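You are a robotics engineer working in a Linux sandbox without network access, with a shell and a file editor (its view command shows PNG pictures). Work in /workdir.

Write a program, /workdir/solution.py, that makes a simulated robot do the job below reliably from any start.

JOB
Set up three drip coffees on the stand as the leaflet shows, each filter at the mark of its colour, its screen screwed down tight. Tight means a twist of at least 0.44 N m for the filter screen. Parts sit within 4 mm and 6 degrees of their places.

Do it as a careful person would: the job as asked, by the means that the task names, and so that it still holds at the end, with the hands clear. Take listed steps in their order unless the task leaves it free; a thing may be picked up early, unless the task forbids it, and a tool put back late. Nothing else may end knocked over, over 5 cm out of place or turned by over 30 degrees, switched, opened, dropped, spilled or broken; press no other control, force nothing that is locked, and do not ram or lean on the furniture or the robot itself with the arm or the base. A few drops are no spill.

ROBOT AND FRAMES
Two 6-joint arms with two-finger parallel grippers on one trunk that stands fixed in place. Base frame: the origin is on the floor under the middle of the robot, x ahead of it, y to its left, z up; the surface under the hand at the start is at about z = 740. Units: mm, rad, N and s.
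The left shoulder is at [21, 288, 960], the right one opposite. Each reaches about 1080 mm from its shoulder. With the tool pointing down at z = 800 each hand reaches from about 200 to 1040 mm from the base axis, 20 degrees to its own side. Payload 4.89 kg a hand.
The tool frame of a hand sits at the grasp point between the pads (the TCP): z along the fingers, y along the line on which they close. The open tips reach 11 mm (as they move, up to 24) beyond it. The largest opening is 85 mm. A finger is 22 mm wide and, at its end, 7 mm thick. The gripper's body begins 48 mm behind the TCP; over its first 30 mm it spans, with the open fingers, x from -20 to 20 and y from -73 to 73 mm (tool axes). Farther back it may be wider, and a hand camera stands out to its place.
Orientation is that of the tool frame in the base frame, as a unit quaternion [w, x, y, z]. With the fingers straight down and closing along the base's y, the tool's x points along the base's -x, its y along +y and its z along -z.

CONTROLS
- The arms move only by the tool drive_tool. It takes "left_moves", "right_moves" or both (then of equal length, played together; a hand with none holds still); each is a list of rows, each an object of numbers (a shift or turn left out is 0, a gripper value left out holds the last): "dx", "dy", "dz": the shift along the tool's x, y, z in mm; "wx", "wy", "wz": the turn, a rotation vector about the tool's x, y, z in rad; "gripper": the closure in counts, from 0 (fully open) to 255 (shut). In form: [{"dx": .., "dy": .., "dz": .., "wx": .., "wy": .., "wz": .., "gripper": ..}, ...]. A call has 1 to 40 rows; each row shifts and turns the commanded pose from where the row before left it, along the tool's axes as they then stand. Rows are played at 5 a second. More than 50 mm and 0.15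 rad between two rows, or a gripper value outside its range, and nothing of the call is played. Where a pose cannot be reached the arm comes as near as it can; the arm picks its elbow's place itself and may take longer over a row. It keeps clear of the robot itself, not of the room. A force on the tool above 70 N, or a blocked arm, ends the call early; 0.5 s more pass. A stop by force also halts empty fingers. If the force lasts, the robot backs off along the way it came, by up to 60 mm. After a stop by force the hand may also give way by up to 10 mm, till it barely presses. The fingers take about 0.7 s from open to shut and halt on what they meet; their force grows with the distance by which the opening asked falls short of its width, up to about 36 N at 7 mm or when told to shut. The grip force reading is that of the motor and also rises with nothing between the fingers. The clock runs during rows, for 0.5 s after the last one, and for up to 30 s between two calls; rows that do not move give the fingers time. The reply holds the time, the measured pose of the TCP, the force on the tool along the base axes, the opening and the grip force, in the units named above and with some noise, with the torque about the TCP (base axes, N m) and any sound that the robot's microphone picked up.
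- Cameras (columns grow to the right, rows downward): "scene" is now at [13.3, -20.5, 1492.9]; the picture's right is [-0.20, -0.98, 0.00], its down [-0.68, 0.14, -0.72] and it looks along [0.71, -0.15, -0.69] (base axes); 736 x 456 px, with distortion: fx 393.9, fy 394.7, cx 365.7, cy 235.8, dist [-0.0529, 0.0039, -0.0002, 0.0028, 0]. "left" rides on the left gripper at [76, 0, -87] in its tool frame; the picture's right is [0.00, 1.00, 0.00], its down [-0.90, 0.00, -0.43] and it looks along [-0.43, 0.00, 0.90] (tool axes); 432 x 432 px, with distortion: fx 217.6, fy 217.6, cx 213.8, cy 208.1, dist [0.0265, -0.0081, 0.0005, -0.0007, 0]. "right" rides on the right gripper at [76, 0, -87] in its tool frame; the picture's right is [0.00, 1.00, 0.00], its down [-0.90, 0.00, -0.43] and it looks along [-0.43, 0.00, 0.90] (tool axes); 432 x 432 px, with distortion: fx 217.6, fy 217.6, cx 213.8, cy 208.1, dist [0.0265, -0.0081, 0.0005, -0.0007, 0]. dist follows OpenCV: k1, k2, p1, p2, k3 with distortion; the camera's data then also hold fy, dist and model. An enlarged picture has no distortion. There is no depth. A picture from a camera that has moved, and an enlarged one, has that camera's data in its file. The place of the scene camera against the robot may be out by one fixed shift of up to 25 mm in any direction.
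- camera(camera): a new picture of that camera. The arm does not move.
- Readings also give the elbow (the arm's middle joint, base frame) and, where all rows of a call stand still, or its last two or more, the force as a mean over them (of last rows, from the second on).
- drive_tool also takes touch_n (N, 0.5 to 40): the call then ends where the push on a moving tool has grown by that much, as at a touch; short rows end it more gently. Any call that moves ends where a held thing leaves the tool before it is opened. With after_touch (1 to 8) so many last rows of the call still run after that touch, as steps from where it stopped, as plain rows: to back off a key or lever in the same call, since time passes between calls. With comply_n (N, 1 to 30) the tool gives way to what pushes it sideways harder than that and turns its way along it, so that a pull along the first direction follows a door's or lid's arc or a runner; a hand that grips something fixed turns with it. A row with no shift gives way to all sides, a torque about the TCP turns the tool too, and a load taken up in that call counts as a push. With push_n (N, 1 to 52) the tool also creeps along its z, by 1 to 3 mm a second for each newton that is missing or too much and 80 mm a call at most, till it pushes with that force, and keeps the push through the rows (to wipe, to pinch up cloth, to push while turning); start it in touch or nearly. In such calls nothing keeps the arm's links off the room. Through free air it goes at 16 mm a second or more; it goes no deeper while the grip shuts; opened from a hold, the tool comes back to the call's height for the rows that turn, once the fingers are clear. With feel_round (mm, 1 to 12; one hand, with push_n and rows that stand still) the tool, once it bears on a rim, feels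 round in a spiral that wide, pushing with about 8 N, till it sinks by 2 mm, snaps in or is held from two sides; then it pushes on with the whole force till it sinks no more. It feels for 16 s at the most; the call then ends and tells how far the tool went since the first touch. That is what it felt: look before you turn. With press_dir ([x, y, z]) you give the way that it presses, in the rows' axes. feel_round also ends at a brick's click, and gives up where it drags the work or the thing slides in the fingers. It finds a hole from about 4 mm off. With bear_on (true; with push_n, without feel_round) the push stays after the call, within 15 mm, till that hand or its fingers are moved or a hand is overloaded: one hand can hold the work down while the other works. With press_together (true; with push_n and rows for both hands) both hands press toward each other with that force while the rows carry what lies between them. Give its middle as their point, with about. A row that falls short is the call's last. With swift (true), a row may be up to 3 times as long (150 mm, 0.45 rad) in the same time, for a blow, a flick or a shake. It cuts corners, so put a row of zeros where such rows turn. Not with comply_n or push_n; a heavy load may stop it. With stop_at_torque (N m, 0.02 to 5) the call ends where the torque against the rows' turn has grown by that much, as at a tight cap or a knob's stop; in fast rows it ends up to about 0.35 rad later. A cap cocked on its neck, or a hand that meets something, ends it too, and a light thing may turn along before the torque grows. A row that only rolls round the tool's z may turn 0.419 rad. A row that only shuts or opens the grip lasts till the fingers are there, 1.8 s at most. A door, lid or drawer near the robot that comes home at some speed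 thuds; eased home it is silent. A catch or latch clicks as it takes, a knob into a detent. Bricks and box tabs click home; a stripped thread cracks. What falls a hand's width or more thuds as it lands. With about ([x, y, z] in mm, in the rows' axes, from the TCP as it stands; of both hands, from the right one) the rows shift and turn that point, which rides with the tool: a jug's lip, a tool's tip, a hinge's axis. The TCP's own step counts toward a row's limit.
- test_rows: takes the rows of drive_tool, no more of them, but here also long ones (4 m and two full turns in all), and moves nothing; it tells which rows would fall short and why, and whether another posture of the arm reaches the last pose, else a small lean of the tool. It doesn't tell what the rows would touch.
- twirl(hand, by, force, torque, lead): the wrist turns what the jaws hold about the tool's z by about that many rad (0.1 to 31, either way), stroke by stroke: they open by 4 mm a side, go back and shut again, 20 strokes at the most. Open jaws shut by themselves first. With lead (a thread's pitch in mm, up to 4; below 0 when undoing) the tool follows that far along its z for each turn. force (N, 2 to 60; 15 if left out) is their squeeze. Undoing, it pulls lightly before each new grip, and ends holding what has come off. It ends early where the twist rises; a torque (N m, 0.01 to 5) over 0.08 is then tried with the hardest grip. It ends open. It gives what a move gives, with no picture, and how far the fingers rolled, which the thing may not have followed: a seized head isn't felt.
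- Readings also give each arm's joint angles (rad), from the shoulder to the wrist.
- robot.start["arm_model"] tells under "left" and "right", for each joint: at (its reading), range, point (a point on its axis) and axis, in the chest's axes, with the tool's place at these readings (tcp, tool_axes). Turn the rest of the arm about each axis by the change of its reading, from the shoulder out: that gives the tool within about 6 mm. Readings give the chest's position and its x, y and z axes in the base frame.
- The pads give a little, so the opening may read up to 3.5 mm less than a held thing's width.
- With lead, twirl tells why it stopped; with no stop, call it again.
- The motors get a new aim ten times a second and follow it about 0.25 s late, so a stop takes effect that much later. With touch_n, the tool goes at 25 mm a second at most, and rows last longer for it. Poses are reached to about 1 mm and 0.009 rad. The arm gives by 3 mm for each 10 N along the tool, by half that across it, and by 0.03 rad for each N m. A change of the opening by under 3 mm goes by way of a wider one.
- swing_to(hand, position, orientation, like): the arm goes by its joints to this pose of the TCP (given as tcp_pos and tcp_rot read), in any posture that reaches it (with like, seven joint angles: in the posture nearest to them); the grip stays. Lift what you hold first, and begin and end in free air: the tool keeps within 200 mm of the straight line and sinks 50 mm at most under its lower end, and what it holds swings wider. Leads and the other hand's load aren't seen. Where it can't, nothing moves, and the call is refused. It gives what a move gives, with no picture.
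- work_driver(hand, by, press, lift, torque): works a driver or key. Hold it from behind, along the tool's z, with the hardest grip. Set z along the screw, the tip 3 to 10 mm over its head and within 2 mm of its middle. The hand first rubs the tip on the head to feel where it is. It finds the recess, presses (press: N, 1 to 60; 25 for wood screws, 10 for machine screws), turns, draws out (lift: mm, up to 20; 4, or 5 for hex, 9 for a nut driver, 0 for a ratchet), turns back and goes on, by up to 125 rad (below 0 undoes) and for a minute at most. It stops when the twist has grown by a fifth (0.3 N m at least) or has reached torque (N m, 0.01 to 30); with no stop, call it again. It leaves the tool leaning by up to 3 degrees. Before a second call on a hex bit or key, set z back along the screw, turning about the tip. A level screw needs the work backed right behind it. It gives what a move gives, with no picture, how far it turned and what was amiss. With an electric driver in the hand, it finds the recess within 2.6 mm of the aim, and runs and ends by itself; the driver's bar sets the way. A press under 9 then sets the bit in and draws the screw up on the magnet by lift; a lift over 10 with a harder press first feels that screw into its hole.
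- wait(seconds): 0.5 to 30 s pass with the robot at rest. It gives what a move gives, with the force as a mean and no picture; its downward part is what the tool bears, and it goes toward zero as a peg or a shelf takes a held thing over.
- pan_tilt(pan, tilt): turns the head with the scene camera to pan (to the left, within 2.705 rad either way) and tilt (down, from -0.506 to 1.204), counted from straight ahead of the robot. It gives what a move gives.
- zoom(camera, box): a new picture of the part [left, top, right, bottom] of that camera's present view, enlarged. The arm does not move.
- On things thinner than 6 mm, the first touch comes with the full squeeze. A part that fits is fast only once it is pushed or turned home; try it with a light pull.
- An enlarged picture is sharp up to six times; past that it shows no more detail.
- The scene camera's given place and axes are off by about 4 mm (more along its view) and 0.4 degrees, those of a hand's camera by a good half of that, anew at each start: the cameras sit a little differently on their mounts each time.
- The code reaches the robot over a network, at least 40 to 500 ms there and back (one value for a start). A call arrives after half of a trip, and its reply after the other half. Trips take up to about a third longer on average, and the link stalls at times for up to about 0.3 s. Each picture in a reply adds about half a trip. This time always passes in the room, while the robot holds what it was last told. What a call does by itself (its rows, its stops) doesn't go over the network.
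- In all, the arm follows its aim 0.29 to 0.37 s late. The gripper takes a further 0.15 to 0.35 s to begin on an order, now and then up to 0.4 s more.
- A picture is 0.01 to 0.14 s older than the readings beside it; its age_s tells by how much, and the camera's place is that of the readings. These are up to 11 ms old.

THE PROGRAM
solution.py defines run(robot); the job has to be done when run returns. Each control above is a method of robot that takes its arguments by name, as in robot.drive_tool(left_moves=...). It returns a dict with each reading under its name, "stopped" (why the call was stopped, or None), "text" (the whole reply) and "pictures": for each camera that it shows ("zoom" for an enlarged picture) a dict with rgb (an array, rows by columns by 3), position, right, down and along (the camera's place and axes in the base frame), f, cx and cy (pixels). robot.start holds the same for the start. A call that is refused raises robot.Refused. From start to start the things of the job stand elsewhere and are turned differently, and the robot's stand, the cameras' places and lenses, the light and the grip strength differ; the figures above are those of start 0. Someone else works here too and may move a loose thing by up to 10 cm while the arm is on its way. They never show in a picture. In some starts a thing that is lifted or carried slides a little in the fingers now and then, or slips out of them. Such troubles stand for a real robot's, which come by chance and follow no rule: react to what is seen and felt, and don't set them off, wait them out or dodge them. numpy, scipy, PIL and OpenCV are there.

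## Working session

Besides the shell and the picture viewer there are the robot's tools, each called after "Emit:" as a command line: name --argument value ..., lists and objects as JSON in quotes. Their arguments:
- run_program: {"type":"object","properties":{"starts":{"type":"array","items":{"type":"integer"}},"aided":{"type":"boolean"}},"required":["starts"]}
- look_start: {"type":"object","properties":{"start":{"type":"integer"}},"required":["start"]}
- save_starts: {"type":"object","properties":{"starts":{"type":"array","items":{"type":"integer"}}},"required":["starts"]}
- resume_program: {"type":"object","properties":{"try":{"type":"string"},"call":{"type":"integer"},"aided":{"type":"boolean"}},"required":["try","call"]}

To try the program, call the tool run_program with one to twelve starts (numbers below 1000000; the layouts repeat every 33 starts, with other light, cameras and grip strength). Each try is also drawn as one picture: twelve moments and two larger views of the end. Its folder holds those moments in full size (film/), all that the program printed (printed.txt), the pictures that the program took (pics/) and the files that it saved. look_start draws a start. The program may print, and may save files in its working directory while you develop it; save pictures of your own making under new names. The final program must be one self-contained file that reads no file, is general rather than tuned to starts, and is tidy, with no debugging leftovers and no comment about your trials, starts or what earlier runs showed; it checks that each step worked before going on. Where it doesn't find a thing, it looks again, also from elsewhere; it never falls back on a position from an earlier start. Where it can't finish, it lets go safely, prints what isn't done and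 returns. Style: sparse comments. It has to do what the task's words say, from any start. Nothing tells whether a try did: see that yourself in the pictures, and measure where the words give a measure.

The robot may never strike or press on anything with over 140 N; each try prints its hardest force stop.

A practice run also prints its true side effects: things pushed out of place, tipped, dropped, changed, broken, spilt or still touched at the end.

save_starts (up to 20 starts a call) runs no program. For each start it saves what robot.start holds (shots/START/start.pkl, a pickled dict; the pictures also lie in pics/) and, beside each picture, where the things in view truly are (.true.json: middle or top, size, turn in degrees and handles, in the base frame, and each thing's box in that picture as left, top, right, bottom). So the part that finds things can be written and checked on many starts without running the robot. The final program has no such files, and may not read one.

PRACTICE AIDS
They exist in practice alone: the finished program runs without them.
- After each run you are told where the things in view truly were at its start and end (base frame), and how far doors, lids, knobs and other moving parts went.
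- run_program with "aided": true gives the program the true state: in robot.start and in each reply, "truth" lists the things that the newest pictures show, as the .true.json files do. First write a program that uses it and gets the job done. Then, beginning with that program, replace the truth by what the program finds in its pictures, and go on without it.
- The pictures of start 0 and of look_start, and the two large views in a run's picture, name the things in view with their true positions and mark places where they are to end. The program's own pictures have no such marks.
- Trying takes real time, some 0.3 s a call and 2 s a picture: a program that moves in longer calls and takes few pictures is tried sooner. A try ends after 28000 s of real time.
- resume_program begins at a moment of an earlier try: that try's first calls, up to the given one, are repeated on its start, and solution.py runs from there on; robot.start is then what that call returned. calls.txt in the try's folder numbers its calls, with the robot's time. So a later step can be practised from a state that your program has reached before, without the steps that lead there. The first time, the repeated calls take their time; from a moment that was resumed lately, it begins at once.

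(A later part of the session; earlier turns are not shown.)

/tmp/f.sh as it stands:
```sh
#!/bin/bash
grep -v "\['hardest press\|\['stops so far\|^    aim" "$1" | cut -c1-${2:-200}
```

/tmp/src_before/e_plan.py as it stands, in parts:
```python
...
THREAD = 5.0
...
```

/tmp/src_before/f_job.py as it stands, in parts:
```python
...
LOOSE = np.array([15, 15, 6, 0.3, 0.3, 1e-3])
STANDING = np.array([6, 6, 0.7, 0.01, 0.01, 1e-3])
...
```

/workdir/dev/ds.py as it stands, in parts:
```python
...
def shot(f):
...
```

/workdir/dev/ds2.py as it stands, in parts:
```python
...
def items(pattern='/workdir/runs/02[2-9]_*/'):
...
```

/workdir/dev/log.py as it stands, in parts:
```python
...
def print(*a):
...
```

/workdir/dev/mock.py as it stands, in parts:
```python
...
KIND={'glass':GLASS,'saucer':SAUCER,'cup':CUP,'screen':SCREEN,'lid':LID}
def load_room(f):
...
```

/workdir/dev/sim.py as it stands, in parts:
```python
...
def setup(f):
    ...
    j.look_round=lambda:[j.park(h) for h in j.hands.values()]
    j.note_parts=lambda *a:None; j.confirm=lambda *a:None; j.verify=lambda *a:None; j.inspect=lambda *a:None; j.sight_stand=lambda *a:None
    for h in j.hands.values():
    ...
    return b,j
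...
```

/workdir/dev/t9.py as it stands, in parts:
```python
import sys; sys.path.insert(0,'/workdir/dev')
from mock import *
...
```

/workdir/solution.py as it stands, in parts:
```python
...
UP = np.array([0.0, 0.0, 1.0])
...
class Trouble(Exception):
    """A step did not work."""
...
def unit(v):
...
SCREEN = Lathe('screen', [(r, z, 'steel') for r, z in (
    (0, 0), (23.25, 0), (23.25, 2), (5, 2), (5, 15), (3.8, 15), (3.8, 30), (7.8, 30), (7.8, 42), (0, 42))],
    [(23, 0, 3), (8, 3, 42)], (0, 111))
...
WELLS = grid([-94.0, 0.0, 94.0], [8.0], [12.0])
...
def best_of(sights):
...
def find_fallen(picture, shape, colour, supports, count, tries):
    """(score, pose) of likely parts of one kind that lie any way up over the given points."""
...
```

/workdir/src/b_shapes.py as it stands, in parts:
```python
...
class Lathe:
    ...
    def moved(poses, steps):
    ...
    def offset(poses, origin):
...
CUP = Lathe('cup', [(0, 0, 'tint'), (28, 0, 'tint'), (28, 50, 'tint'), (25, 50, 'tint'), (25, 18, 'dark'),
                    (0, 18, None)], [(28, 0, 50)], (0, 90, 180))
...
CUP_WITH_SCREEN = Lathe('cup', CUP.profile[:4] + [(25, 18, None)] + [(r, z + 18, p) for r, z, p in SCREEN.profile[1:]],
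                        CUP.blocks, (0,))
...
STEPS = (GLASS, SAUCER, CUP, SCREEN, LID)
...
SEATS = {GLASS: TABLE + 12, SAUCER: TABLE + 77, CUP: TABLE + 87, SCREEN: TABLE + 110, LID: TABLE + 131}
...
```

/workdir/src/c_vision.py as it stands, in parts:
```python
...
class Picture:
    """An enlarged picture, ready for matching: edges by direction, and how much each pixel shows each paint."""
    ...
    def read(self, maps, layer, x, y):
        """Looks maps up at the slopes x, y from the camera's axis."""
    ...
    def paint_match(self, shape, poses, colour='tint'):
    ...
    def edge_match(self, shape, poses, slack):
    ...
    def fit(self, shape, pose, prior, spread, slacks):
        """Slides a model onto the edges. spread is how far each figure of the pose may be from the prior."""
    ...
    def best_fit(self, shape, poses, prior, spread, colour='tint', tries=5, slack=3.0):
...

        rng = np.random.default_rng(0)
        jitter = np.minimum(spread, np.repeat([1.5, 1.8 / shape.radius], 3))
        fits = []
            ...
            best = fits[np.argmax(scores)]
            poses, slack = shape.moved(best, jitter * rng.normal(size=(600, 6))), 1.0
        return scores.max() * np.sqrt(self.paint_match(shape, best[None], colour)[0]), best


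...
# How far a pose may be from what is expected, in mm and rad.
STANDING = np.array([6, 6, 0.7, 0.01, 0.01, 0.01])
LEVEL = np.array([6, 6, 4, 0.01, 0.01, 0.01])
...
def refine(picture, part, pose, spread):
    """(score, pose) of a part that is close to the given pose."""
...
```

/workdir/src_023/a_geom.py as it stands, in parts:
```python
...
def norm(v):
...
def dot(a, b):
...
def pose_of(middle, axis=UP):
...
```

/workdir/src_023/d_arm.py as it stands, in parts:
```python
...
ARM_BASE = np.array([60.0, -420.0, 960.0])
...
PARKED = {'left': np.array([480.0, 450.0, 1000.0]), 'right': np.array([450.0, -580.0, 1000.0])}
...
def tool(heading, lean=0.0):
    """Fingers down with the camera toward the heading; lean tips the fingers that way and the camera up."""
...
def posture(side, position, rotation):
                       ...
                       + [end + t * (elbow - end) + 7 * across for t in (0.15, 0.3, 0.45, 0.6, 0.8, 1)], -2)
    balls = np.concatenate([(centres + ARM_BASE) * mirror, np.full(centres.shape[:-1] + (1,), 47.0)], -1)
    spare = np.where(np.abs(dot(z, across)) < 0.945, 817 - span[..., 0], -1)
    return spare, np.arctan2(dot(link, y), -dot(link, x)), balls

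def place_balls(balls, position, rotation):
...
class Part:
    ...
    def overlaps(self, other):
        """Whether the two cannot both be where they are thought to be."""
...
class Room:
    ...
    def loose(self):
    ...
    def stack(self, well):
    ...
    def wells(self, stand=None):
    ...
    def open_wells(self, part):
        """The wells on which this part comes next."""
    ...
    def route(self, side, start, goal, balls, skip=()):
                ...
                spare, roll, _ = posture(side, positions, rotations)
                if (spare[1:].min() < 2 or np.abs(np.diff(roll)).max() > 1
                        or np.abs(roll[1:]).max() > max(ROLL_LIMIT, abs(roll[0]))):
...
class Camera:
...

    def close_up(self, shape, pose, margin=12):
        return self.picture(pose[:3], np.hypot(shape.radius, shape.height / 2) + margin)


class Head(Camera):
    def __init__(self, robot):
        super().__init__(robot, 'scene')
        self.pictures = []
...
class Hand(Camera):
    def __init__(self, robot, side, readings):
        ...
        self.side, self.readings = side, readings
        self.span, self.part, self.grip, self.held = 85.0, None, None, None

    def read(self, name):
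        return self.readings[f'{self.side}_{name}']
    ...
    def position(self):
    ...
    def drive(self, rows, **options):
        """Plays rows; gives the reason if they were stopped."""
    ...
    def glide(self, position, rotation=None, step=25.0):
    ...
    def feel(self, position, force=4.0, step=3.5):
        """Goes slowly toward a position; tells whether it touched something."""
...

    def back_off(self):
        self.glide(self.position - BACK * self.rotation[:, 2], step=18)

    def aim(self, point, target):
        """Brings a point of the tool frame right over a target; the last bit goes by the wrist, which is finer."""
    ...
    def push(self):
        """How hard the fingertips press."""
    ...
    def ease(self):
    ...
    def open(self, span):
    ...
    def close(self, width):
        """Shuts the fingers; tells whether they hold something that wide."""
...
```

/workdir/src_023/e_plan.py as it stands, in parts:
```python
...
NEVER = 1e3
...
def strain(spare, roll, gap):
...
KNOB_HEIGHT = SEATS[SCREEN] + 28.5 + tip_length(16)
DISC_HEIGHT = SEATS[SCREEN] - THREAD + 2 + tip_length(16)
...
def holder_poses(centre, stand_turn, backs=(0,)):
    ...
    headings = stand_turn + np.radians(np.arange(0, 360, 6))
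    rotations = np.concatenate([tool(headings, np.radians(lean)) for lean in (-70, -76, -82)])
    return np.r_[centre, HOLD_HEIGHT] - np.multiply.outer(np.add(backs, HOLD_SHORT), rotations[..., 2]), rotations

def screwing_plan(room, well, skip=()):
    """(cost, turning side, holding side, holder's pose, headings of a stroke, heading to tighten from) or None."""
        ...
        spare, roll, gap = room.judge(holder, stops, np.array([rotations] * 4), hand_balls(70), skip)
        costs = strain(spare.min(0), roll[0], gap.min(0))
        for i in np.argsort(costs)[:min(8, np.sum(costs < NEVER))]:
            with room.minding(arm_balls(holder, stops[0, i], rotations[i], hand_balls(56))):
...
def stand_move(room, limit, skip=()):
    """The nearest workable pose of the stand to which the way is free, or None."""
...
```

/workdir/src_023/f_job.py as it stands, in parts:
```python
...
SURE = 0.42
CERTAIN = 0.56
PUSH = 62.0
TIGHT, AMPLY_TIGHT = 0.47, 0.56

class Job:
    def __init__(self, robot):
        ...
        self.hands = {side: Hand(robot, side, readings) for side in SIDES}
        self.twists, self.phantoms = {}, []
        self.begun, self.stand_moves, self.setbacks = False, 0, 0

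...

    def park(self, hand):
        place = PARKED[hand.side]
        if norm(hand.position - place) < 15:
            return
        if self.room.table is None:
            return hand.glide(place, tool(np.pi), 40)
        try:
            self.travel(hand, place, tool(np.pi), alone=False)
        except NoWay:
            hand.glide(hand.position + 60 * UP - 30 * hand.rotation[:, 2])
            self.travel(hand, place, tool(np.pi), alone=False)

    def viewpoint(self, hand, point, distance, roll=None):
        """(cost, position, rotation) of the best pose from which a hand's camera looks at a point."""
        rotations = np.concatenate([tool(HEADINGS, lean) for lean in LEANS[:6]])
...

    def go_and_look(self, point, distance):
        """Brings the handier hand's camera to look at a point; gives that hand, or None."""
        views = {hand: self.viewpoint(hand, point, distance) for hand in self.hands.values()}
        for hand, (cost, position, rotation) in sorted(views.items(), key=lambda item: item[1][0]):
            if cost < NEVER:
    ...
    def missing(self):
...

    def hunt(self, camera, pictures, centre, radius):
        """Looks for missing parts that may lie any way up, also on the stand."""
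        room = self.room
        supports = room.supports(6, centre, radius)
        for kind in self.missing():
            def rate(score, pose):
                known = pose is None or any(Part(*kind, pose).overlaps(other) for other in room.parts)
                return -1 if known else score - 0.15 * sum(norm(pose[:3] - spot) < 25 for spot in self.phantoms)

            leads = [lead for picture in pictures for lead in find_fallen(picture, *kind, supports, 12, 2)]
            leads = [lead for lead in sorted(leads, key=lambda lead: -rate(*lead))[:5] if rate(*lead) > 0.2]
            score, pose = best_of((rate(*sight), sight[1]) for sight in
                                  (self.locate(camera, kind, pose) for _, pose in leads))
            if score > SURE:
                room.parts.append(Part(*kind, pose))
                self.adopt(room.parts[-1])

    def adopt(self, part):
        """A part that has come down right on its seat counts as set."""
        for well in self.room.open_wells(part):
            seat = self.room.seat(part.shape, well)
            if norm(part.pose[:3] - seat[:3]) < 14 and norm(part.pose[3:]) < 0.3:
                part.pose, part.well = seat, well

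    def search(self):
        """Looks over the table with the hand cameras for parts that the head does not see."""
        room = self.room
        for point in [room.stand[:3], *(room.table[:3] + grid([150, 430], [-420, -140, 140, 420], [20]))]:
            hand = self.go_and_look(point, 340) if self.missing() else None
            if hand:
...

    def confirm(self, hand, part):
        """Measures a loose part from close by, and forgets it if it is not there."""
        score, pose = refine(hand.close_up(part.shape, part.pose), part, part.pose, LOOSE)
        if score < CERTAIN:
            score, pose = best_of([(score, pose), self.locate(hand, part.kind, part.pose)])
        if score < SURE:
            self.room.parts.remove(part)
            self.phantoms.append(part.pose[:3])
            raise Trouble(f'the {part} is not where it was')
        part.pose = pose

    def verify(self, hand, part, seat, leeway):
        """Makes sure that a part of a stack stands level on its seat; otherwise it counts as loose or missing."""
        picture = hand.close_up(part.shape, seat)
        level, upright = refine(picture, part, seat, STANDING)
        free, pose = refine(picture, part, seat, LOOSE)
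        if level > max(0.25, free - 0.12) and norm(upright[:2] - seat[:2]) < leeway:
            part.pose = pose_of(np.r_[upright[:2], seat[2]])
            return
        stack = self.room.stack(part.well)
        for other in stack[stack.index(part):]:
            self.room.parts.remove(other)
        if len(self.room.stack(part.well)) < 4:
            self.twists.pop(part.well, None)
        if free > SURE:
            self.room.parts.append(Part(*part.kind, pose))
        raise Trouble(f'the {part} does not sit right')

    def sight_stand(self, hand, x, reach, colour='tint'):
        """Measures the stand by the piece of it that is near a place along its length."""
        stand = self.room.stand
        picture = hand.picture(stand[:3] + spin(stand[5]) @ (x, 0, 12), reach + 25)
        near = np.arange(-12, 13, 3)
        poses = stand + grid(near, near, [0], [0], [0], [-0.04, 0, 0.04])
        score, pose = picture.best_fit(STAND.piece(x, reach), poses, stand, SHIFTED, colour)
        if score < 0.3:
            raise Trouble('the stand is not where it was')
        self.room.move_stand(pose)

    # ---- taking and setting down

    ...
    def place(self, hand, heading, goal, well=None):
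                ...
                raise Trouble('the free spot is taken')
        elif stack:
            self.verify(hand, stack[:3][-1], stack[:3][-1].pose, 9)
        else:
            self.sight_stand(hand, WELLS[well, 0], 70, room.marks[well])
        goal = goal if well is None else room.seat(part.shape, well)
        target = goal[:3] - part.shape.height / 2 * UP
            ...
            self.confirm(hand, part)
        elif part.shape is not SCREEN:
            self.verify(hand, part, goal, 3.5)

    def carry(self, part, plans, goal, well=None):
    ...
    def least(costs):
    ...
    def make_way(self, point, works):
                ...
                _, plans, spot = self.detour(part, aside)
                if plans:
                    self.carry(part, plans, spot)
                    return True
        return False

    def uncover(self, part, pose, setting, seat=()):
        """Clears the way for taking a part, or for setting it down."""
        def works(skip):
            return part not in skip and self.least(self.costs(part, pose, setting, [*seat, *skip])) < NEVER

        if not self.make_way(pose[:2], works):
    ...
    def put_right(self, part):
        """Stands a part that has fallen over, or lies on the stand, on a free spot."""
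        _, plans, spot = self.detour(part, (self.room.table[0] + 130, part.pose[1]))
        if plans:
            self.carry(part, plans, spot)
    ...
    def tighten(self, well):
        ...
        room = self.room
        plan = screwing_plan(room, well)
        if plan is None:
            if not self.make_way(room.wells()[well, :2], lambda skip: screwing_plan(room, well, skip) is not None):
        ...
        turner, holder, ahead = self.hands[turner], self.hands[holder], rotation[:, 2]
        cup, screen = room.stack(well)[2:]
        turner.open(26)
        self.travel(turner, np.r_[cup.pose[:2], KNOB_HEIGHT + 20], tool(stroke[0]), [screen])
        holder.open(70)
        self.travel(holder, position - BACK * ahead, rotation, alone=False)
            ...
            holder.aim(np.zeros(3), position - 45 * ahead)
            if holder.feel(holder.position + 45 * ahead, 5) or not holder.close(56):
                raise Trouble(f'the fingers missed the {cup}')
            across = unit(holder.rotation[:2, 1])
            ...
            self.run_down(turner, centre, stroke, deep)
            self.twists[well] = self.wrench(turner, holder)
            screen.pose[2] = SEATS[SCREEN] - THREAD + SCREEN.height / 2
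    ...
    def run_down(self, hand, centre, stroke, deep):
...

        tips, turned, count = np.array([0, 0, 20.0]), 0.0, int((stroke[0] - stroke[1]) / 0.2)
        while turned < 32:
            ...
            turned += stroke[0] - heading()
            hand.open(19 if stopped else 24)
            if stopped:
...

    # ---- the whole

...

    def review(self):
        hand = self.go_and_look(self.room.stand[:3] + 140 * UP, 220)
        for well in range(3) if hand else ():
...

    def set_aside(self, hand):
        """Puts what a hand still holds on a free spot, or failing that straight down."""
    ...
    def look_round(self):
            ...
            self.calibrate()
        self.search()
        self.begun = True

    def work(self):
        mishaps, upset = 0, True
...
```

```bash
cd /workdir && cat > dev/t10.py <<'E'
import sys; sys.path.insert(0,'/workdir/dev')
from mock import *
import ds2
np.set_printoptions(suppress=True,precision=1,linewidth=200)
def part(name):
    w=name.split(); return Part(KIND[w[-1]],w[0] if len(w)>1 else 'tint',None)
def make(rounds):
    def best_fit(self, shape, poses, prior, spread, colour='tint', tries=5, slack=3.0):
        def rate(poses, slack):
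            return self.edge_match(shape, poses, slack) - 0.012 * norm(shape.offset(poses, prior) / spread) ** 2
        rng = np.random.default_rng(0)
        fits = []
        for j,n,sl in rounds+[(0,1,1)]:
            order = np.argsort(-rate(poses, slack))[:tries]
            fits += [self.fit(shape, poses[i], prior, spread, np.geomspace(0.8 * slack, 0.3, 6)) for i in order]
            scores = rate(np.array(fits), 0.5)
            best = fits[np.argmax(scores)]
            jitter = np.minimum(spread, np.repeat([j, 1.2*j / shape.radius], 3))
            poses, slack = shape.moved(best, jitter * rng.normal(size=(n, 6))), sl
        return scores.max() * np.sqrt(self.paint_match(shape, best[None], colour)[0]), best
    return best_fit
V={'old':[(1.5,600,1.0)],'wide':[(2.5,2000,1.0)],'two':[(3,2000,1.0),(1.5,600,1.0)]}
res={k:[] for k in V}; T={k:0 for k in V}
rng=np.random.default_rng(1)
its=[it for it in ds2.items() if it['spread'] in('STANDING','LOOSE') and it['ttilt']<2 and norm(it['est']-it['truth'])<6 and (it['spread']=='STANDING')==(it['ctx']=='place')]
print(len(its))
for it in its[int(sys.argv[1])::2]:
    P=Picture(ds2.shot(it['file']),it['mount']); p=part(it['name'])
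    if it['ctx']=='place' and it['carried'].endswith('lid') and p.shape is CUP: p.shape=CUP_WITH_SCREEN
    for r in range(2):
        prior=pose_of(it['truth']+rng.normal(size=3)*(1.5,1.5,0.3)); row={}
        for k in V:
            Picture.best_fit=make(V[k]); t=time.time()
            s,o=refine(P,p,prior,globals()[it['spread']]); T[k]+=time.time()-t
            res[k].append((norm(o[:2]-it['truth'][:2]),np.degrees(norm(o[3:])),s)); row[k]=res[k][-1]
        if any(v[0]>2 or v[1]>3.5 for v in row.values()): print(it['run'],it['n'],it['name'],it['spread'],{k:np.round(v,2).tolist() for k,v in row.items()},flush=True)
for k in V: a=np.array(res[k]); print(k,len(a),a.mean(0).round(3).tolist(),(a[:,0]>2).sum(),(a[:,1]>3.5).sum(),'%.2fs'%(T[k]/len(a)))
E
export OMP_NUM_THREADS=1 OPENBLAS_NUM_THREADS=1; (timeout 550 python dev/t10.py 0 > /tmp/a0 &  timeout 550 python dev/t10.py 1 > /tmp/a1; wait); cat /tmp/a0 /tmp/a1
```

```text
172
023_start5 110 red saucer LOOSE {'old': [0.46, 8.73, 0.85], 'wide': [0.36, 2.73, 0.86], 'two': [0.25, 1.21, 0.87]}
023_start5 110 red saucer LOOSE {'old': [0.22, 1.03, 0.86], 'wide': [0.27, 1.53, 0.86], 'two': [0.42, 8.77, 0.86]}
023_start7 189 red saucer LOOSE {'old': [0.92, 6.95, 0.74], 'wide': [0.61, 0.37, 0.86], 'two': [0.67, 0.21, 0.87]}
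old 172 [0.674, 0.476, 0.867] 0 2 0.42s
wide 172 [0.673, 0.403, 0.867] 0 0 0.43s
two 172 [0.677, 0.428, 0.869] 0 1 0.62s
172
023_start5 134 red saucer LOOSE {'old': [0.49, 4.21, 0.85], 'wide': [0.49, 1.35, 0.85], 'two': [0.44, 1.56, 0.85]}
old 172 [0.595, 0.371, 0.855] 0 1 0.42s
wide 172 [0.596, 0.363, 0.855] 0 0 0.43s
two 172 [0.598, 0.354, 0.856] 0 0 0.63s
```

```bash
cd /workdir && cat > /tmp/ed.py <<'E'
def sub(f,a,b,n=1):
    f='/workdir/src/'+f
    s=open(f).read(); assert s.count(a)==n,(f,a,s.count(a)); open(f,'w').write(s.replace(a,b))
def between(f,a,b,new):
    f='/workdir/src/'+f
    s=open(f).read(); assert s.count(a)==1,(a,s.count(a)); i=s.index(a); j=s.index(b,i+1); open(f,'w').write(s[:i]+new+s[j:])
E
python - <<'E'
import sys; sys.path.insert(0,'/tmp')
from ed import *
sub('c_vision.py',"np.repeat([1.5, 1.8 / shape.radius], 3))","np.sqrt(tries) * np.repeat([1, 1.2 / shape.radius], 3))")
sub('c_vision.py',"rng.normal(size=(600, 6))","rng.normal(size=(300 * tries, 6))")
# arm
sub('d_arm.py',"""    balls = np.concatenate([(centres + ARM_BASE) * mirror, np.full(centres.shape[:-1] + (1,), 47.0)], -1)
    spare = np.where(np.abs(dot(z, across)) < 0.945, 817 - span[..., 0], -1)
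""","""    radii = np.broadcast_to(np.repeat([[58.0], [72.0]], (3, 10), 0), centres.shape[:-1] + (1,))
    balls = np.concatenate([(centres + ARM_BASE) * mirror, radii], -1)
    spare = np.minimum(817 - span[..., 0], 1000 * (0.95 - np.abs(dot(z, across))))
""")
sub('d_arm.py',"if (spare[1:].min() < 2 or","if (spare[1:].min() < min(2, spare[0] - 10) or")
E
grep -n "spare\[1:\].min()" -B3 -A4 src/d_arm.py; bash /tmp/f.sh runs/023_start10/log.txt 200 | grep -v " tw " | tail -50 | cut -c1-160
```

```text
239-                t = np.clip((np.arange(len(positions)) - up) / steps, 0, 1)
240-                rotations = spin(t * angle) @ turn(np.outer(t, rest)) @ r0
241-                spare, roll, _ = posture(side, positions, rotations)
242:                if (spare[1:].min() < min(2, spare[0] - 10) or np.abs(np.diff(roll)).max() > 1
243-                        or np.abs(roll[1:]).max() > max(ROLL_LIMIT, abs(roll[0]))):
244-                    continue
245-                fine = [np.concatenate([a, (a[1:] + a[:-1]) / 2]) for a in (positions, rotations)]
246-                gap = self.clearance(arm_balls(side, *fine, balls), skip)
    #453 ['the left forearm leant on something, up to 6 N', 'hardest press of base, trunk or arm so far: 66 N']
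    #454 ['the left forearm leant on something, up to 6 N', 'hardest press of base, trunk or arm so far: 66 N']
    #455 ['the left forearm leant on something, up to 6 N', 'hardest press of base, trunk or arm so far: 66 N']
    #456 ['the left forearm leant on something, up to 6 N', 'hardest press of base, trunk or arm so far: 66 N']
    #457 ['the left forearm leant on something, up to 6 N', 'hardest press of base, trunk or arm so far: 66 N']
    #458 ['the left forearm leant on something, up to 8 N', 'hardest press of base, trunk or arm so far: 66 N']
    close right 16 True 15.7
    #459 ['the left forearm leant on something, up to 9 N', 'hardest press of base, trunk or arm so far: 66 N']
    #459 STOP stopped in row 4 (right hand): the torque grew by the amount asked; the commanded pose is now the measured one
    #460 ['the left forearm leant on something, up to 5 N', 'hardest press of base, trunk or arm so far: 66 N']
    #463 ['the left forearm leant on something, up to 7 N', 'hardest press of base, trunk or arm so far: 66 N']
    #463 feel right True short [ 0.1  0.1 27.4] F [-0.8, 0.3, 2.0]
    #465 ['the left forearm leant on something, up to 5 N', 'hardest press of base, trunk or arm so far: 66 N']
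    #472 ['the left forearm leant on something, up to 5 N', 'hardest press of base, trunk or arm so far: 66 N']
    close right 16 True 15.4
    #473 ['the left forearm leant on something, up to 7 N', 'hardest press of base, trunk or arm so far: 66 N']
    #473 STOP stopped in row 4 (right hand): the torque grew by the amount asked; the commanded pose is now the measured one
    #474 ['the left forearm leant on something, up to 6 N', 'hardest press of base, trunk or arm so far: 66 N']
    #475 ['the left forearm leant on something, up to 4 N', 'hardest press of base, trunk or arm so far: 66 N']
    #476 ['the left forearm leant on something, up to 10 N', 'hardest press of base, trunk or arm so far: 66 N']
    #476 feel right True short [-0.2 -0.3 27.8] F [-0.1, 0.7, 0.8]
    #477 ['the left forearm leant on something, up to 4 N', 'hardest press of base, trunk or arm so far: 66 N']
    #478 ['the left forearm leant on something, up to 6 N', 'hardest press of base, trunk or arm so far: 66 N']
    #479 ['the left forearm leant on something, up to 5 N', 'hardest press of base, trunk or arm so far: 66 N']
    #480 ['the left forearm leant on something, up to 4 N', 'hardest press of base, trunk or arm so far: 66 N']
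    #481 ['the left forearm leant on something, up to 6 N', 'hardest press of base, trunk or arm so far: 66 N']
    close right 16 True 15.7
    #482 ['the left forearm leant on something, up to 8 N', 'hardest press of base, trunk or arm so far: 66 N']
    #482 STOP stopped in row 4 (right hand): the torque grew by the amount asked; the commanded pose is now the measured one
    #483 ['the left forearm leant on something, up to 5 N', 'hardest press of base, trunk or arm so far: 66 N']
    #484 ['the left forearm leant on something, up to 6 N', 'hardest press of base, trunk or arm so far: 66 N']
    #487 ['the left forearm leant on something, up to 7 N', 'hardest press of base, trunk or arm so far: 66 N']
    #487 feel right True short [ 0.   0.  27.6] F [-0.3, -0.3, 0.2]
    #491 ['the left forearm leant on something, up to 8 N', 'hardest press of base, trunk or arm so far: 66 N']
Trouble: no free way for the left hand
Trouble: no free way for the left hand
Trouble: no free way for the left hand
Trouble: no free way for the left hand
Trouble: no free way for the left hand
Trouble: no free way for the left hand
Trouble: no free way for the left hand
Giving up.
  899/1471 #498 LEAVE
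Trouble: no free way for the left hand
Trouble: no free way for the left hand
Not done at well 1: lid, screwing the screen tight
Not done at well 2: screen, lid, screwing the screen tight
Not done at well 3: screen, lid, screwing the screen tight
twists {}
cpu 80 s, real 1474 s, robot 902 s, peak 205 MB
```

```bash
cd /workdir && bash /tmp/f.sh runs/023_start10/log.txt 200 | grep -v "leant on" | sed -n '/TIGHTEN/,$p' | head -90 | cut -c1-180; grep -n "TIGHTEN" -B14 runs/023_start10/log.txt | head -30 | cut -c1-180
```

```text
  559/ 839 #298 TIGHTEN 0
  screwing 14.3 right holder z [ 0.2  -0.97 -0.14] [   2. -328.] -138
    #307 feel left False short [1.5 3.5 7.3] F [0.5, -1.3, -0.6]
    close left 56 True 54.6
    close right 16 True 15.6
    #315 tw False 0.05 -0.08 [0.3, -3.3, 5.2] [884.4, -95.9, 900.9] 15.6 hd 41 ([('cup', 114.0), ('een', -31.0)], 315)
    close right 16 True 16.2
    #323 tw False 0.06 -0.04 [0.6, -2.8, 4.2] [883.8, -96.1, 898.6] 16.2 hd 40 ([('cup', 114.0), ('een', 8.0)], 323)
    close right 16 True 15.6
    #329 tw False 0.06 0.0 [-1.5, -2.4, 2.5] [884.2, -95.8, 896.9] 15.6 hd 41 ([('cup', 114.0), ('een', 53.0)], 329)
    close right 16 True 15.4
    #335 STOP stopped in row 12 (right hand): the torque grew by the amount asked; the commanded pose is now the measured one
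    #335 tw True -0.06 0.05 [2.6, -0.9, 0.9] [885.4, -94.9, 896.1] 15.4 hd -100 ([('cup', 115.0), ('een', -46.0)], 335)
    #343 feel right True short [ 0.  -0.8  7.7] F [0.8, 0.0, 2.8]
    close right 16 True 15.5
    #353 STOP stopped in row 4 (right hand): the torque grew by the amount asked; the commanded pose is now the measured one
    #353 tw True -0.07 0.06 [-0.3, -1.1, 1.2] [884.6, -95.4, 897.2] 15.5 hd -5 ([('cup', 114.0), ('een', -47.0)], 353)
    #361 feel right True short [ 0.6 -0.7  7.6] F [0.3, 0.4, 1.3]
    close right 16 True 15.6
    #366 STOP stopped in row 4 (right hand): the torque grew by the amount asked; the commanded pose is now the measured one
    #366 tw True -0.05 0.06 [-0.2, -1.5, -0.9] [883.7, -95.7, 896.8] 15.6 hd -8 ([('cup', 114.0), ('een', -48.0)], 366)
    #373 feel right True short [0.9 0.2 7.1] F [-0.3, -0.9, 2.3]
    close right 16 True 15.8
    #383 STOP stopped in row 4 (right hand): the torque grew by the amount asked; the commanded pose is now the measured one
    #383 tw True -0.06 0.06 [-0.9, -0.2, -1.1] [885.2, -95.6, 897.4] 15.8 hd -8 ([('cup', 114.0), ('een', -48.0)], 383)
    #388 feel right True short [0.3 0.  7.5] F [0.4, -0.6, 0.7]
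    close right 16 True 15.4
    #393 STOP stopped in row 4 (right hand): the torque grew by the amount asked; the commanded pose is now the measured one
    #393 tw True 0.0 0.05 [-0.4, -0.7, 0.1] [883.9, -95.4, 896.7] 15.4 hd -8 ([('cup', 113.0), ('een', -48.0)], 393)
    #396 feel right True short [-0.4 -0.1  7.1] F [0.4, 0.3, 0.9]
    close right 16 True 15.6
    #401 STOP stopped in row 4 (right hand): the torque grew by the amount asked; the commanded pose is now the measured one
    #401 tw True -0.06 0.08 [-0.9, 0.0, -0.4] [884.6, -95.5, 897.3] 15.6 hd -7 ([('cup', 113.0), ('een', -49.0)], 401)
    #409 feel right True short [-0.5  0.3  6. ] F [0.0, 0.8, -0.1]
    close right 16 True 15.5
    #419 STOP stopped in row 4 (right hand): the torque grew by the amount asked; the commanded pose is now the measured one
    #419 tw True -0.07 0.07 [-0.1, -0.5, 0.7] [883.4, -95.1, 898.3] 15.5 hd -7 ([('cup', 113.0), ('een', -49.0)], 419)
    #423 feel right True short [-0.6 -0.1  6.4] F [-0.2, -0.1, 0.4]
    close right 16 True 15.5
    #429 STOP stopped in row 4 (right hand): the torque grew by the amount asked; the commanded pose is now the measured one
    #429 tw True -0.08 0.03 [0.3, 0.5, -0.8] [884.2, -95.2, 898.3] 15.5 hd -7 ([('cup', 113.0), ('een', -49.0)], 429)
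    #432 feel right True short [-0.8 -0.4  6.4] F [0.0, 1.0, 1.7]
    close right 16 True 15.4
    #441 STOP stopped in row 4 (right hand): the torque grew by the amount asked; the commanded pose is now the measured one
    #441 tw True -0.04 0.1 [0.3, 0.8, -0.2] [883.6, -95.6, 898.1] 15.4 hd -8 ([('cup', 112.0), ('een', -50.0)], 441)
    #449 feel right True short [-0.4  0.2  6.2] F [-1.0, -0.4, 1.5]
    close right 16 True 15.7
    #459 STOP stopped in row 4 (right hand): the torque grew by the amount asked; the commanded pose is now the measured one
    #459 tw True -0.1 0.11 [-0.2, -0.1, 0.8] [883.9, -95.1, 897.4] 15.7 hd -7 ([('cup', 112.0), ('een', -50.0)], 459)
    #463 feel right True short [ 0.1  0.1 27.4] F [-0.8, 0.3, 2.0]
    close right 16 True 15.4
    #473 STOP stopped in row 4 (right hand): the torque grew by the amount asked; the commanded pose is now the measured one
    #473 tw True -0.1 0.08 [0.2, 0.2, 0.0] [884.0, -95.0, 898.4] 15.4 hd -8 ([('cup', 112.0), ('een', -50.0)], 473)
    #476 feel right True short [-0.2 -0.3 27.8] F [-0.1, 0.7, 0.8]
    close right 16 True 15.7
    #482 STOP stopped in row 4 (right hand): the torque grew by the amount asked; the commanded pose is now the measured one
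    #482 tw True -0.09 0.09 [-0.2, -0.4, -0.9] [883.2, -95.6, 898.7] 15.7 hd -8 ([('cup', 112.0), ('een', -50.0)], 482)
    #487 feel right True short [ 0.   0.  27.6] F [-0.3, -0.3, 0.2]
Trouble: no free way for the left hand
Trouble: no free way for the left hand
Trouble: no free way for the left hand
Trouble: no free way for the left hand
Trouble: no free way for the left hand
Trouble: no free way for the left hand
Trouble: no free way for the left hand
Giving up.
  899/1471 #498 LEAVE
Trouble: no free way for the left hand
Trouble: no free way for the left hand
Not done at well 1: lid, screwing the screen tight
Not done at well 2: screen, lid, screwing the screen tight
Not done at well 3: screen, lid, screwing the screen tight
twists {}
cpu 80 s, real 1474 s, robot 902 s, peak 205 MB
157-  524/ 787 #275 carry screen cost 4.7 0
158-  524/ 787 #275 PICK screen [ 861. -386.  766.] right head 45 lean 10 
159-  #279 refine LOOSE screen 0.93 [ 864.3 -384.9  769.6] moved [-0.6 -1.   1.4] tilt 0.4 truth d=[-0.7  0.1  0.6] tilt 0
160-    #281 feel right False short [-0.1  0.7  0. ] F [0.6, 0.6, -0.5]
161-    close right 16 True 15.5
162-  537/ 803 #283 PLACE screen [882.7 -95.5 871. ] 0 head 60
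163-  #285 refine STANDING red cup 0.97 [882.3 -95.5 852.1] moved [-0.4  0.   0.1] tilt 0.3 truth d=[-0.7  0.5  0.1] tilt 0
164-  #285 refine LOOSE red cup 0.97 [882.2 -95.5 852.1] moved [-0.5  0.   0.1] tilt 0.5 truth d=[-0.8  0.5  0.1] tilt 0
165-  #287 refine HELD screen 0.76 [880.3 -96.9 911.1] moved [-0.2  0.7  0.2] tilt 0.9 truth d=[-0.7  0.1  1.1] tilt 1
166-    held [-6.6 -0.5 37.1] [ 10.3   0.8 -56.4] open 15.5
167-    aim [ 0.12 -0.07]
168-    #290 feel right False short [ 0.6  0.  -0.2] F [-0.3, 0.4, 0.4]
169-    aim [ 0.62 -0.17]
170-    #296 feel right True short [1.1 0.2 5.5] F [-0.2, 1.1, 0.8]
171:  559/ 839 #298 TIGHTEN 0
```

```bash
cd /workdir && python - <<'E'
import sys; sys.path.insert(0,'/tmp')
from ed import *
sub('d_arm.py',"""    def back_off(self):
""","""    def swing_home(self):
        self.readings.update(self.robot.swing_to(hand=self.side, position=PARKED[self.side].tolist(),
                                                 orientation=[0, 0, 1, 0], like=self.home))

    def back_off(self):
""")
sub('d_arm.py',"""        self.span, self.part, self.grip, self.held = 85.0, None, None, None
""","""        self.span, self.part, self.grip, self.held = 85.0, None, None, None
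        self.home = list(self.read('joint angles'))
""")
sub('d_arm.py',"""    def close_up(self, shape, pose, margin=12):
        return self.picture(pose[:3], np.hypot(shape.radius, shape.height / 2) + margin)
""","""    def close_up(self, shape, pose, margin=12):
        return self.picture(pose[:3], np.hypot(shape.radius, shape.height / 2) + margin)

    def hidden(self, point, balls):
        eye = self.place()[0]
        return (norm(np.cross(unit(point - eye), balls[:, :3] - eye)) < balls[:, 3] + 3).any()
""")
# plan
sub('e_plan.py',"for lean in (-70, -76, -82)])","for lean in (-64, -70, -76, -82)])")
sub('e_plan.py',"def screwing_plan(room, well, skip=()):","def screwing_plan(room, well, skip=(), tried=()):")
sub('e_plan.py',"""        costs = strain(spare.min(0), roll[0], gap.min(0))
        for i in""","""        costs = strain(spare.min(0), roll[0], gap.min(0)) + sum(20 * (rotations[..., 2] @ way > 0.97) for way in tried)
        for i in""")
# job
between('f_job.py',"    def park(self, hand):","    def viewpoint(",'''    def park(self, hand):
        place = PARKED[hand.side]
        if norm(hand.position - place) < 15:
            return
        if self.room.table is None:
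            return hand.glide(place, tool(np.pi), 40)
        for _ in range(4):
            with suppress(NoWay):
                return self.travel(hand, place, tool(np.pi), alone=False)
            if hand.position[2] < 1050:
                hand.glide(hand.position + 60 * UP - 30 * hand.rotation[:, 2])
        hand.swing_home()

''')
sub('f_job.py','''    def go_and_look(self, point, distance):
        """Brings the handier hand's camera to look at a point; gives that hand, or None."""
        views = {hand: self.viewpoint(hand, point, distance) for hand in self.hands.values()}
''','''    def go_and_look(self, point, distance, roll=None):
        """Brings the handier hand's camera to look at a point; gives that hand, or None."""
        views = {hand: self.viewpoint(hand, point, distance, roll) for hand in self.hands.values()}
''')
between('f_job.py',"    def hunt(self","    def search(",'''    def hunt(self, camera, pictures, centre, radius):
        """Looks for missing parts that may lie any way up, also on the stand."""
        room = self.room
        supports = room.supports(6, centre, radius)
        fingers = np.concatenate([place_balls(hand.balls()[hand.balls()[:, 3] < 10], hand.position, hand.rotation)
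                                  for hand in self.hands.values()])
        for kind in self.missing():
            def rate(score, pose):
                if (pose is None or camera.hidden(pose[:3], fingers)
                        or any(Part(*kind, pose).overlaps(other) for other in room.parts)):
                    return -1
                return score - 0.15 * sum(norm(pose[:3] - spot) < 25 for spot in self.phantoms)

            leads = [lead for picture in pictures for lead in find_fallen(picture, *kind, supports, 12, 2)]
            leads = [lead for lead in sorted(leads, key=lambda lead: -rate(*lead))[:5] if rate(*lead) > 0.2]
            score, pose = best_of((rate(*sight), sight[1]) for sight in
                                  (self.locate(camera, kind, pose) for _, pose in leads))
            if score > max(SURE, CERTAIN - 0.05 * (self.setbacks - 1)):
                room.parts.append(Part(*kind, pose))
                self.adopt(room.parts[-1])

    def adopt(self, part):
        """A part that has come down right on its seat counts as set."""
        for well in self.room.open_wells(part):
            seat = self.room.seat(part.shape, well)
            if norm(part.pose[:3] - seat[:3]) < 14 and norm(part.pose[3:]) < 0.3 and self.setbacks < 4:
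                part.pose, part.well = seat, well

''')
between('f_job.py',"    def confirm(self","    def sight_stand(",'''    def confirm(self, hand, part):
        """Measures a loose part from close by, and forgets it if it is not there."""
        picture = hand.close_up(part.shape, part.pose)
        score, pose = refine(picture, part, part.pose, LOOSE)
        level, upright = refine(picture, part, pose_of(pose[:3]), LEVEL)
        if level > score - 0.02 and not part.fallen:
            score, pose = level, upright
        if score < CERTAIN:
            other, elsewhere = self.locate(hand, part.kind, part.pose)
            score, pose = best_of([(score, pose), (other - 0.06, elsewhere)])
        if score < SURE:
            self.room.parts.remove(part)
            self.phantoms.append(part.pose[:3])
            raise Trouble(f'the {part} is not where it was')
        part.pose = pose

    def seated(self, hand, part, leeway):
        """Tells whether a part of a stack is seen level on its seat, and notes just where."""
        filled = part.shape is CUP and len(self.room.stack(part.well)) > 3
        model, seat = Part(CUP_WITH_SCREEN, part.colour, part.pose) if filled else part, part.pose
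        picture = hand.close_up(part.shape, seat)
        level, upright = refine(picture, model, seat, STANDING)
        if level < max(0.25, refine(picture, model, seat, LOOSE)[0] - 0.12) or norm(upright[:2] - seat[:2]) > leeway:
            return False
        part.pose = pose_of(np.r_[upright[:2], seat[2]])
        return True

    def review(self):
        """Looks at the top of each stack. A part that sits right from none of three sides is taken for loose."""
        room = self.room
        for top in [stack[-1] for stack in map(room.stack, range(3)) if stack and stack[-1].shape is not SCREEN]:
            doubts = 0
            for roll in (None, 1.5, -1.5):
                hand = self.go_and_look(top.pose[:3], 200, roll)
                if hand and self.seated(hand, top, 4):
                    break
                doubts += bool(hand)
            if doubts == 3:
                top.well = None
                self.confirm(hand, top)
                raise Trouble(f'the {top} does not sit right')

''')
sub('f_job.py',"""        elif stack:
            self.verify(hand, stack[:3][-1], stack[:3][-1].pose, 9)
        else:
            self.sight_stand(hand, WELLS[well, 0], 70, room.marks[well])
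""","""        elif not stack:
            self.sight_stand(hand, WELLS[well, 0], 70, room.marks[well])
        elif not self.seated(hand, stack[:3][-1], 9) and not self.setbacks:
            raise Trouble(f'the seat of the {part} is not where it was')
""")
sub('f_job.py',"""        elif part.shape is not SCREEN:
            self.verify(hand, part, goal, 3.5)
""","""        elif part.shape is not SCREEN and not self.seated(hand, part, 3.5):
            raise Trouble(f'the {part} may not sit right')
""")
between('f_job.py',"    def review(self):\n        hand = self.go","    def set_aside(","")
sub('f_job.py',"""        self.search()
        self.begun = True
""","""        self.search()
        self.begun = True
        self.review()
""")
sub('f_job.py',"""        if plans:
            self.carry(part, plans, spot)
        else:
            self.uncover(part, part.pose, False)
""","""        if plans:
            return self.carry(part, plans, spot)
        hand = self.go_and_look(part.pose[:3], 200, (None, 1.5, -1.5)[self.setbacks % 3])
        if hand:
            self.confirm(hand, part)
        if self.least(self.costs(part, part.pose, False)) >= NEVER:
            self.uncover(part, part.pose, False)
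        elif not self.detour(part, near)[1]:
            raise Trouble(f'the {part} cannot be stood up')
""")
sub('f_job.py',"""        _, plans, spot = self.detour(part, (self.room.table[0] + 130, part.pose[1]))
""","""        near = self.room.table[0] + 130, part.pose[1]
        _, plans, spot = self.detour(part, near)
""")
sub('f_job.py',"        plan = screwing_plan(room, well)\n","        plan = screwing_plan(room, well, tried=self.tried[well])\n")
sub('f_job.py',"        self.twists, self.phantoms = {}, []\n","        self.twists, self.phantoms, self.tried = {}, [], ([], [], [])\n")
sub('f_job.py',"""        cup, screen = room.stack(well)[2:]
        turner.open(26)
""","""        cup, screen = room.stack(well)[2:]
        self.tried[well].append(ahead)
        turner.open(26)
""")
sub('f_job.py',"""            if holder.feel(holder.position + 45 * ahead, 5) or not holder.close(56):
""","""            if holder.feel(holder.position + 45 * ahead, 5) or norm(holder.position - position) > 5:
                raise Trouble(f'the {holder.side} arm does not get to the {cup}')
            if not holder.close(56):
""")
between('f_job.py',"        tips, turned, count =","    # ---- the whole",'''        tips, turned, stalls, count = np.array([0, 0, 20.0]), 0.0, 0, int((stroke[0] - stroke[1]) / 0.2)
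        while turned < 32 and stalls < 5:
            roll_to(stroke[0])
            hand.glide(np.r_[centre, KNOB_HEIGHT - min(1 + turned / 3.5, THREAD)], tool(stroke[0]), 8)
            hand.aim(tips, np.r_[centre, 0])
            if not hand.close(16):
                raise Trouble('the fingers missed the knob')
            stopped = hand.drive([{'dz': 0.5}] + [{'wz': 0.2, 'dz': 0.057}] * count, stop_at_torque=0.15)
            turned += stroke[0] - heading()
            hand.open(19 + 2 * stalls if stopped else 24)
            if stopped:
                roll_to(deep)
                hand.aim(tips, np.r_[centre, 0])
                hand.feel(np.r_[hand.position[:2], DISC_HEIGHT - 4], 6)
                if hand.position[2] < DISC_HEIGHT + (4 if stalls and turned > 16 else 1.8):
                    return
                hand.glide(np.r_[hand.position[:2], KNOB_HEIGHT - 2], step=10)
                stalls += 1
        raise Trouble('the screen does not screw down')

    @staticmethod
    def wrench(hand):
        """Tightens the screen and gives the twist reached. The knob alone slips, so the tips bear on the disc too."""
        start, rotation, best = hand.position, hand.rotation, 0.0
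        for attempt in range(4):
            if attempt:
                hand.glide(hand.position + 3 * UP)
                hand.glide(start + 3 * UP, rotation)
                hand.feel(start - 3 * UP, 6)
            if not hand.close(16):
                raise Trouble('the fingers missed the knob')
            twists = [0.0, 0.0]
            for row in range(25):
                lack = PUSH - hand.push()
                if best > AMPLY_TIGHT or hand.drive([{'dz': min(0.22 * lack, 7), 'wz': 0.06 * (row > 2)}]):
                    break
                twists.append(hand.read('wrist_torque')[2])
                best = max(best, np.mean(twists[-3:]))
            hand.ease()
            hand.open(19)
            if best > AMPLY_TIGHT - 0.045 * (attempt + 1):
                break
        return best

''')
sub('f_job.py',"self.wrench(turner, holder)","self.wrench(turner)")
sub('f_job.py',"TIGHT, AMPLY_TIGHT = 0.47, 0.56","TIGHT, AMPLY_TIGHT = 0.47, 0.6")
sub('f_job.py',"            hand.open(19 + 2 * stalls if stopped else 24)","            hand.open(19 if stopped else 24)")
E
sed -i "s/j.verify=lambda \*a:None/j.seated=lambda *a:True/" dev/sim.py
./build.sh; awk 'length>120' solution.py
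export OMP_NUM_THREADS=1 OPENBLAS_NUM_THREADS=1; (timeout 570 python dev/sim.py runs/018_start{0,1,2,4,5,6,8,9}/room.pkl > /tmp/a0 2>&1 &  timeout 570 python dev/sim.py runs/018_start{10,11}/room.pkl runs/023_start*/room.pkl > /tmp/a1 2>&1; wait); cat /tmp/a0 /tmp/a1
```

```text
018_start0 10s cpu, robot 503 s bring_stand (-10,10,9) gl:10 gl:6 gl:5 sa:6 sa:3 sa:4 cu:6 cu:9 cu:5 sc:4 T:15 sc:4 T:11 sc:3 T:11 li:6 li:4 li:3
018_start1 10s cpu, robot 501 s bring_stand (-40,-20,-0) gl:6 gl:4 gl:8 sa:5 sa:6 sa:5 cu:5 cu:8 cu:7 sc:5 T:15 sc:4 T:11 sc:3 T:11 li:5 li:4 li:3
018_start2 10s cpu, robot 528 s bring_stand (-10,-0,0) gl:11 gl:5 gl:4 sa:10 sa:4 sa:6 cu:4 cu:3 cu:8 sc:4 T:11 sc:4 T:11 sc:4 T:15 li:4 li:3 li:6
018_start4 8s cpu, robot 480 s gl:8 gl:4 gl:6 sa:7 sa:6 sa:6 cu:5 cu:5 cu:3 sc:4 T:12 sc:4 T:11 sc:4 T:12 li:4 li:7 li:3
018_start5 25s cpu, robot 506 s bring_stand (0,-60,-315) gl:7 gl:6 gl:6 sa:8 sa:7 sa:4 cu:4 cu:4 cu:3 sc:4 T:15 sc:4 T:12 sc:4 T:10 li:5 li:3 li:6
018_start6 10s cpu, robot 536 s gl:6 gl:4 gl:4 sa:8 sa:6 sa:5 cu:5 cu:4 cu:4 sc:5 T:12 sc:4 T:-1 make_way li*:3 T:11 sc:4 T:11 li:5 li:4 li:4
018_start8 9s cpu, robot 471 s gl:7 gl:4 gl:9 sa:6 sa:4 sa:4 cu:4 cu:4 cu:6 sc:4 T:12 sc:4 T:11 sc:4 T:12 li:4 li:4 li:4
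018_start9 11s cpu, robot 534 s bring_stand (-30,-0,-360) gl:7 gl:7 gl:6 sa:8 sa:5 sa:4 cu:5 cu:4 cu:5 sc:5 T:14 sc:4 T:12 sc:4 T:-1 make_way li*:4 T:12 li:5 li:4 li:4
018_start10 20s cpu, robot 522 s bring_stand (-80,-40,-9) gl:6 gl:4 gl:4 sa:7 sa:4 sa:6 cu:7 cu:4 cu:7 sc:5 T:14 sc:4 T:12 sc:4 T:10 li:5 li:3 li:4
018_start11 10s cpu, robot 528 s gl:7 gl:7 gl:4 sa:8 sa:6 sa:8 cu:6 cu:4 cu:3 sc:4 T:12 sc:4 T:12 sc:4 T:-1 make_way li*:3 T:12 li:5 li:4 li:3
023_start10 20s cpu, robot 526 s bring_stand (-80,-40,-9) gl:6 gl:4 gl:4 sa:7 sa:4 sa:6 cu:7 cu:4 cu:7 sc:5 T:15 sc:4 T:12 sc:5 T:10 li:5 li:3 li:4
023_start13 17s cpu, robot 492 s bring_stand (0,-10,-342) gl:7 gl:5 gl:7 sa:7 sa:4 sa:4 cu:4 cu:4 cu:3 sc:4 T:14 sc:4 T:12 sc:3 T:10 li:5 li:4 li:8
023_start16 10s cpu, robot 532 s bring_stand (-30,-0,-351) gl:7 gl:6 gl:8 sa:9 sa:4 sa:5 cu:5 cu:5 cu:5 sc:5 T:-1 make_way li*:4 T:13 sc:4 T:13 sc:4 T:13 li:5 li:4 li:4
023_start2 11s cpu, robot 522 s bring_stand (-10,-0,0) gl:11 gl:5 gl:4 sa:11 sa:4 sa:6 cu:4 cu:3 cu:8 sc:4 T:11 sc:4 T:11 sc:4 T:15 li:4 li:3 li:6
023_start5 28s cpu, robot 515 s bring_stand (0,-50,-315) gl:7 gl:6 gl:5 sa:8 sa:7 sa:4 cu:4 cu:4 cu:3 sc:5 T:15 sc:4 T:12 sc:4 T:10 li:5 li:3 li:7
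023_start7 11s cpu, robot 517 s bring_stand (-20,-0,-351) gl:9 gl:6 gl:4 sa:8 sa:4 sa:11 cu:4 cu:7 cu:7 sc:5 T:13 sc:4 T:13 sc:5 T:13 li:5 li:4 li:4
```

```bash
cd /workdir && cat > dev/m9.py <<'E'
import sys; sys.path.insert(0,'/workdir/dev')
from mock import *
np.set_printoptions(suppress=True,precision=1,linewidth=200)
def worst(room,stand):
    built = copy(room); built.stand = stand
    built.parts = [Part(shape, 'tint', pose_of(np.r_[place[:2], SEATS[shape] + shape.height / 2]), well) for well, place in enumerate(built.wells()) for shape in STEPS[:4]]
    out=[]
    for w in np.argsort(-built.wells()[:, 0]):
        p=screwing_plan(built,w); out.append(p[0] if p else 99)
        if out[-1]>30: break
    return max(out)
for f in sys.argv[1:]:
    R=load_room(f); print(f,R.stand[[0,1]],np.degrees(R.stand[5]),'edge',R.table[0],worst(R,R.stand))
    for limit in (15,17,19,22,26):
        g=stand_move(R,limit)
        if g is not None: d=g-R.stand; print('  ',limit,d[:2],np.degrees(d[5]),worst(R,g))
E
export OMP_NUM_THREADS=1 OPENBLAS_NUM_THREADS=1; python dev/m9.py runs/023_start5/room.pkl > /tmp/a0 & python dev/m9.py runs/023_start10/room.pkl; wait; cat /tmp/a0
```

```text
runs/023_start10/room.pkl [859.5 -45.7] 194.92218088583178 edge 658.2911598526775 99
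   15 [-80. -40.] -9.0 14.517898345269579
   17 [-70. -50.] -9.0 15.255784468595165
   19 [-70. -50.] -9.0 15.255784468595165
   22 [-70. -40.] -18.0 21.362339977949812
   26 [-70. -30.] -18.0 22.096009131630993
runs/023_start5/room.pkl [796.5 -74.9] 136.82594093660438 edge 659.4500258755058 99
   15 [  0. -50.] 45.0 14.918628304153307
   17 [  0. -30.] 45.0 16.881051103168115
   19 [ 10. -50.] 45.0 17.121628933948973
   22 [-10.   0.] 27.0 21.315832519099988
   26 [0. 0.] 27.0 22.135744386399388
```

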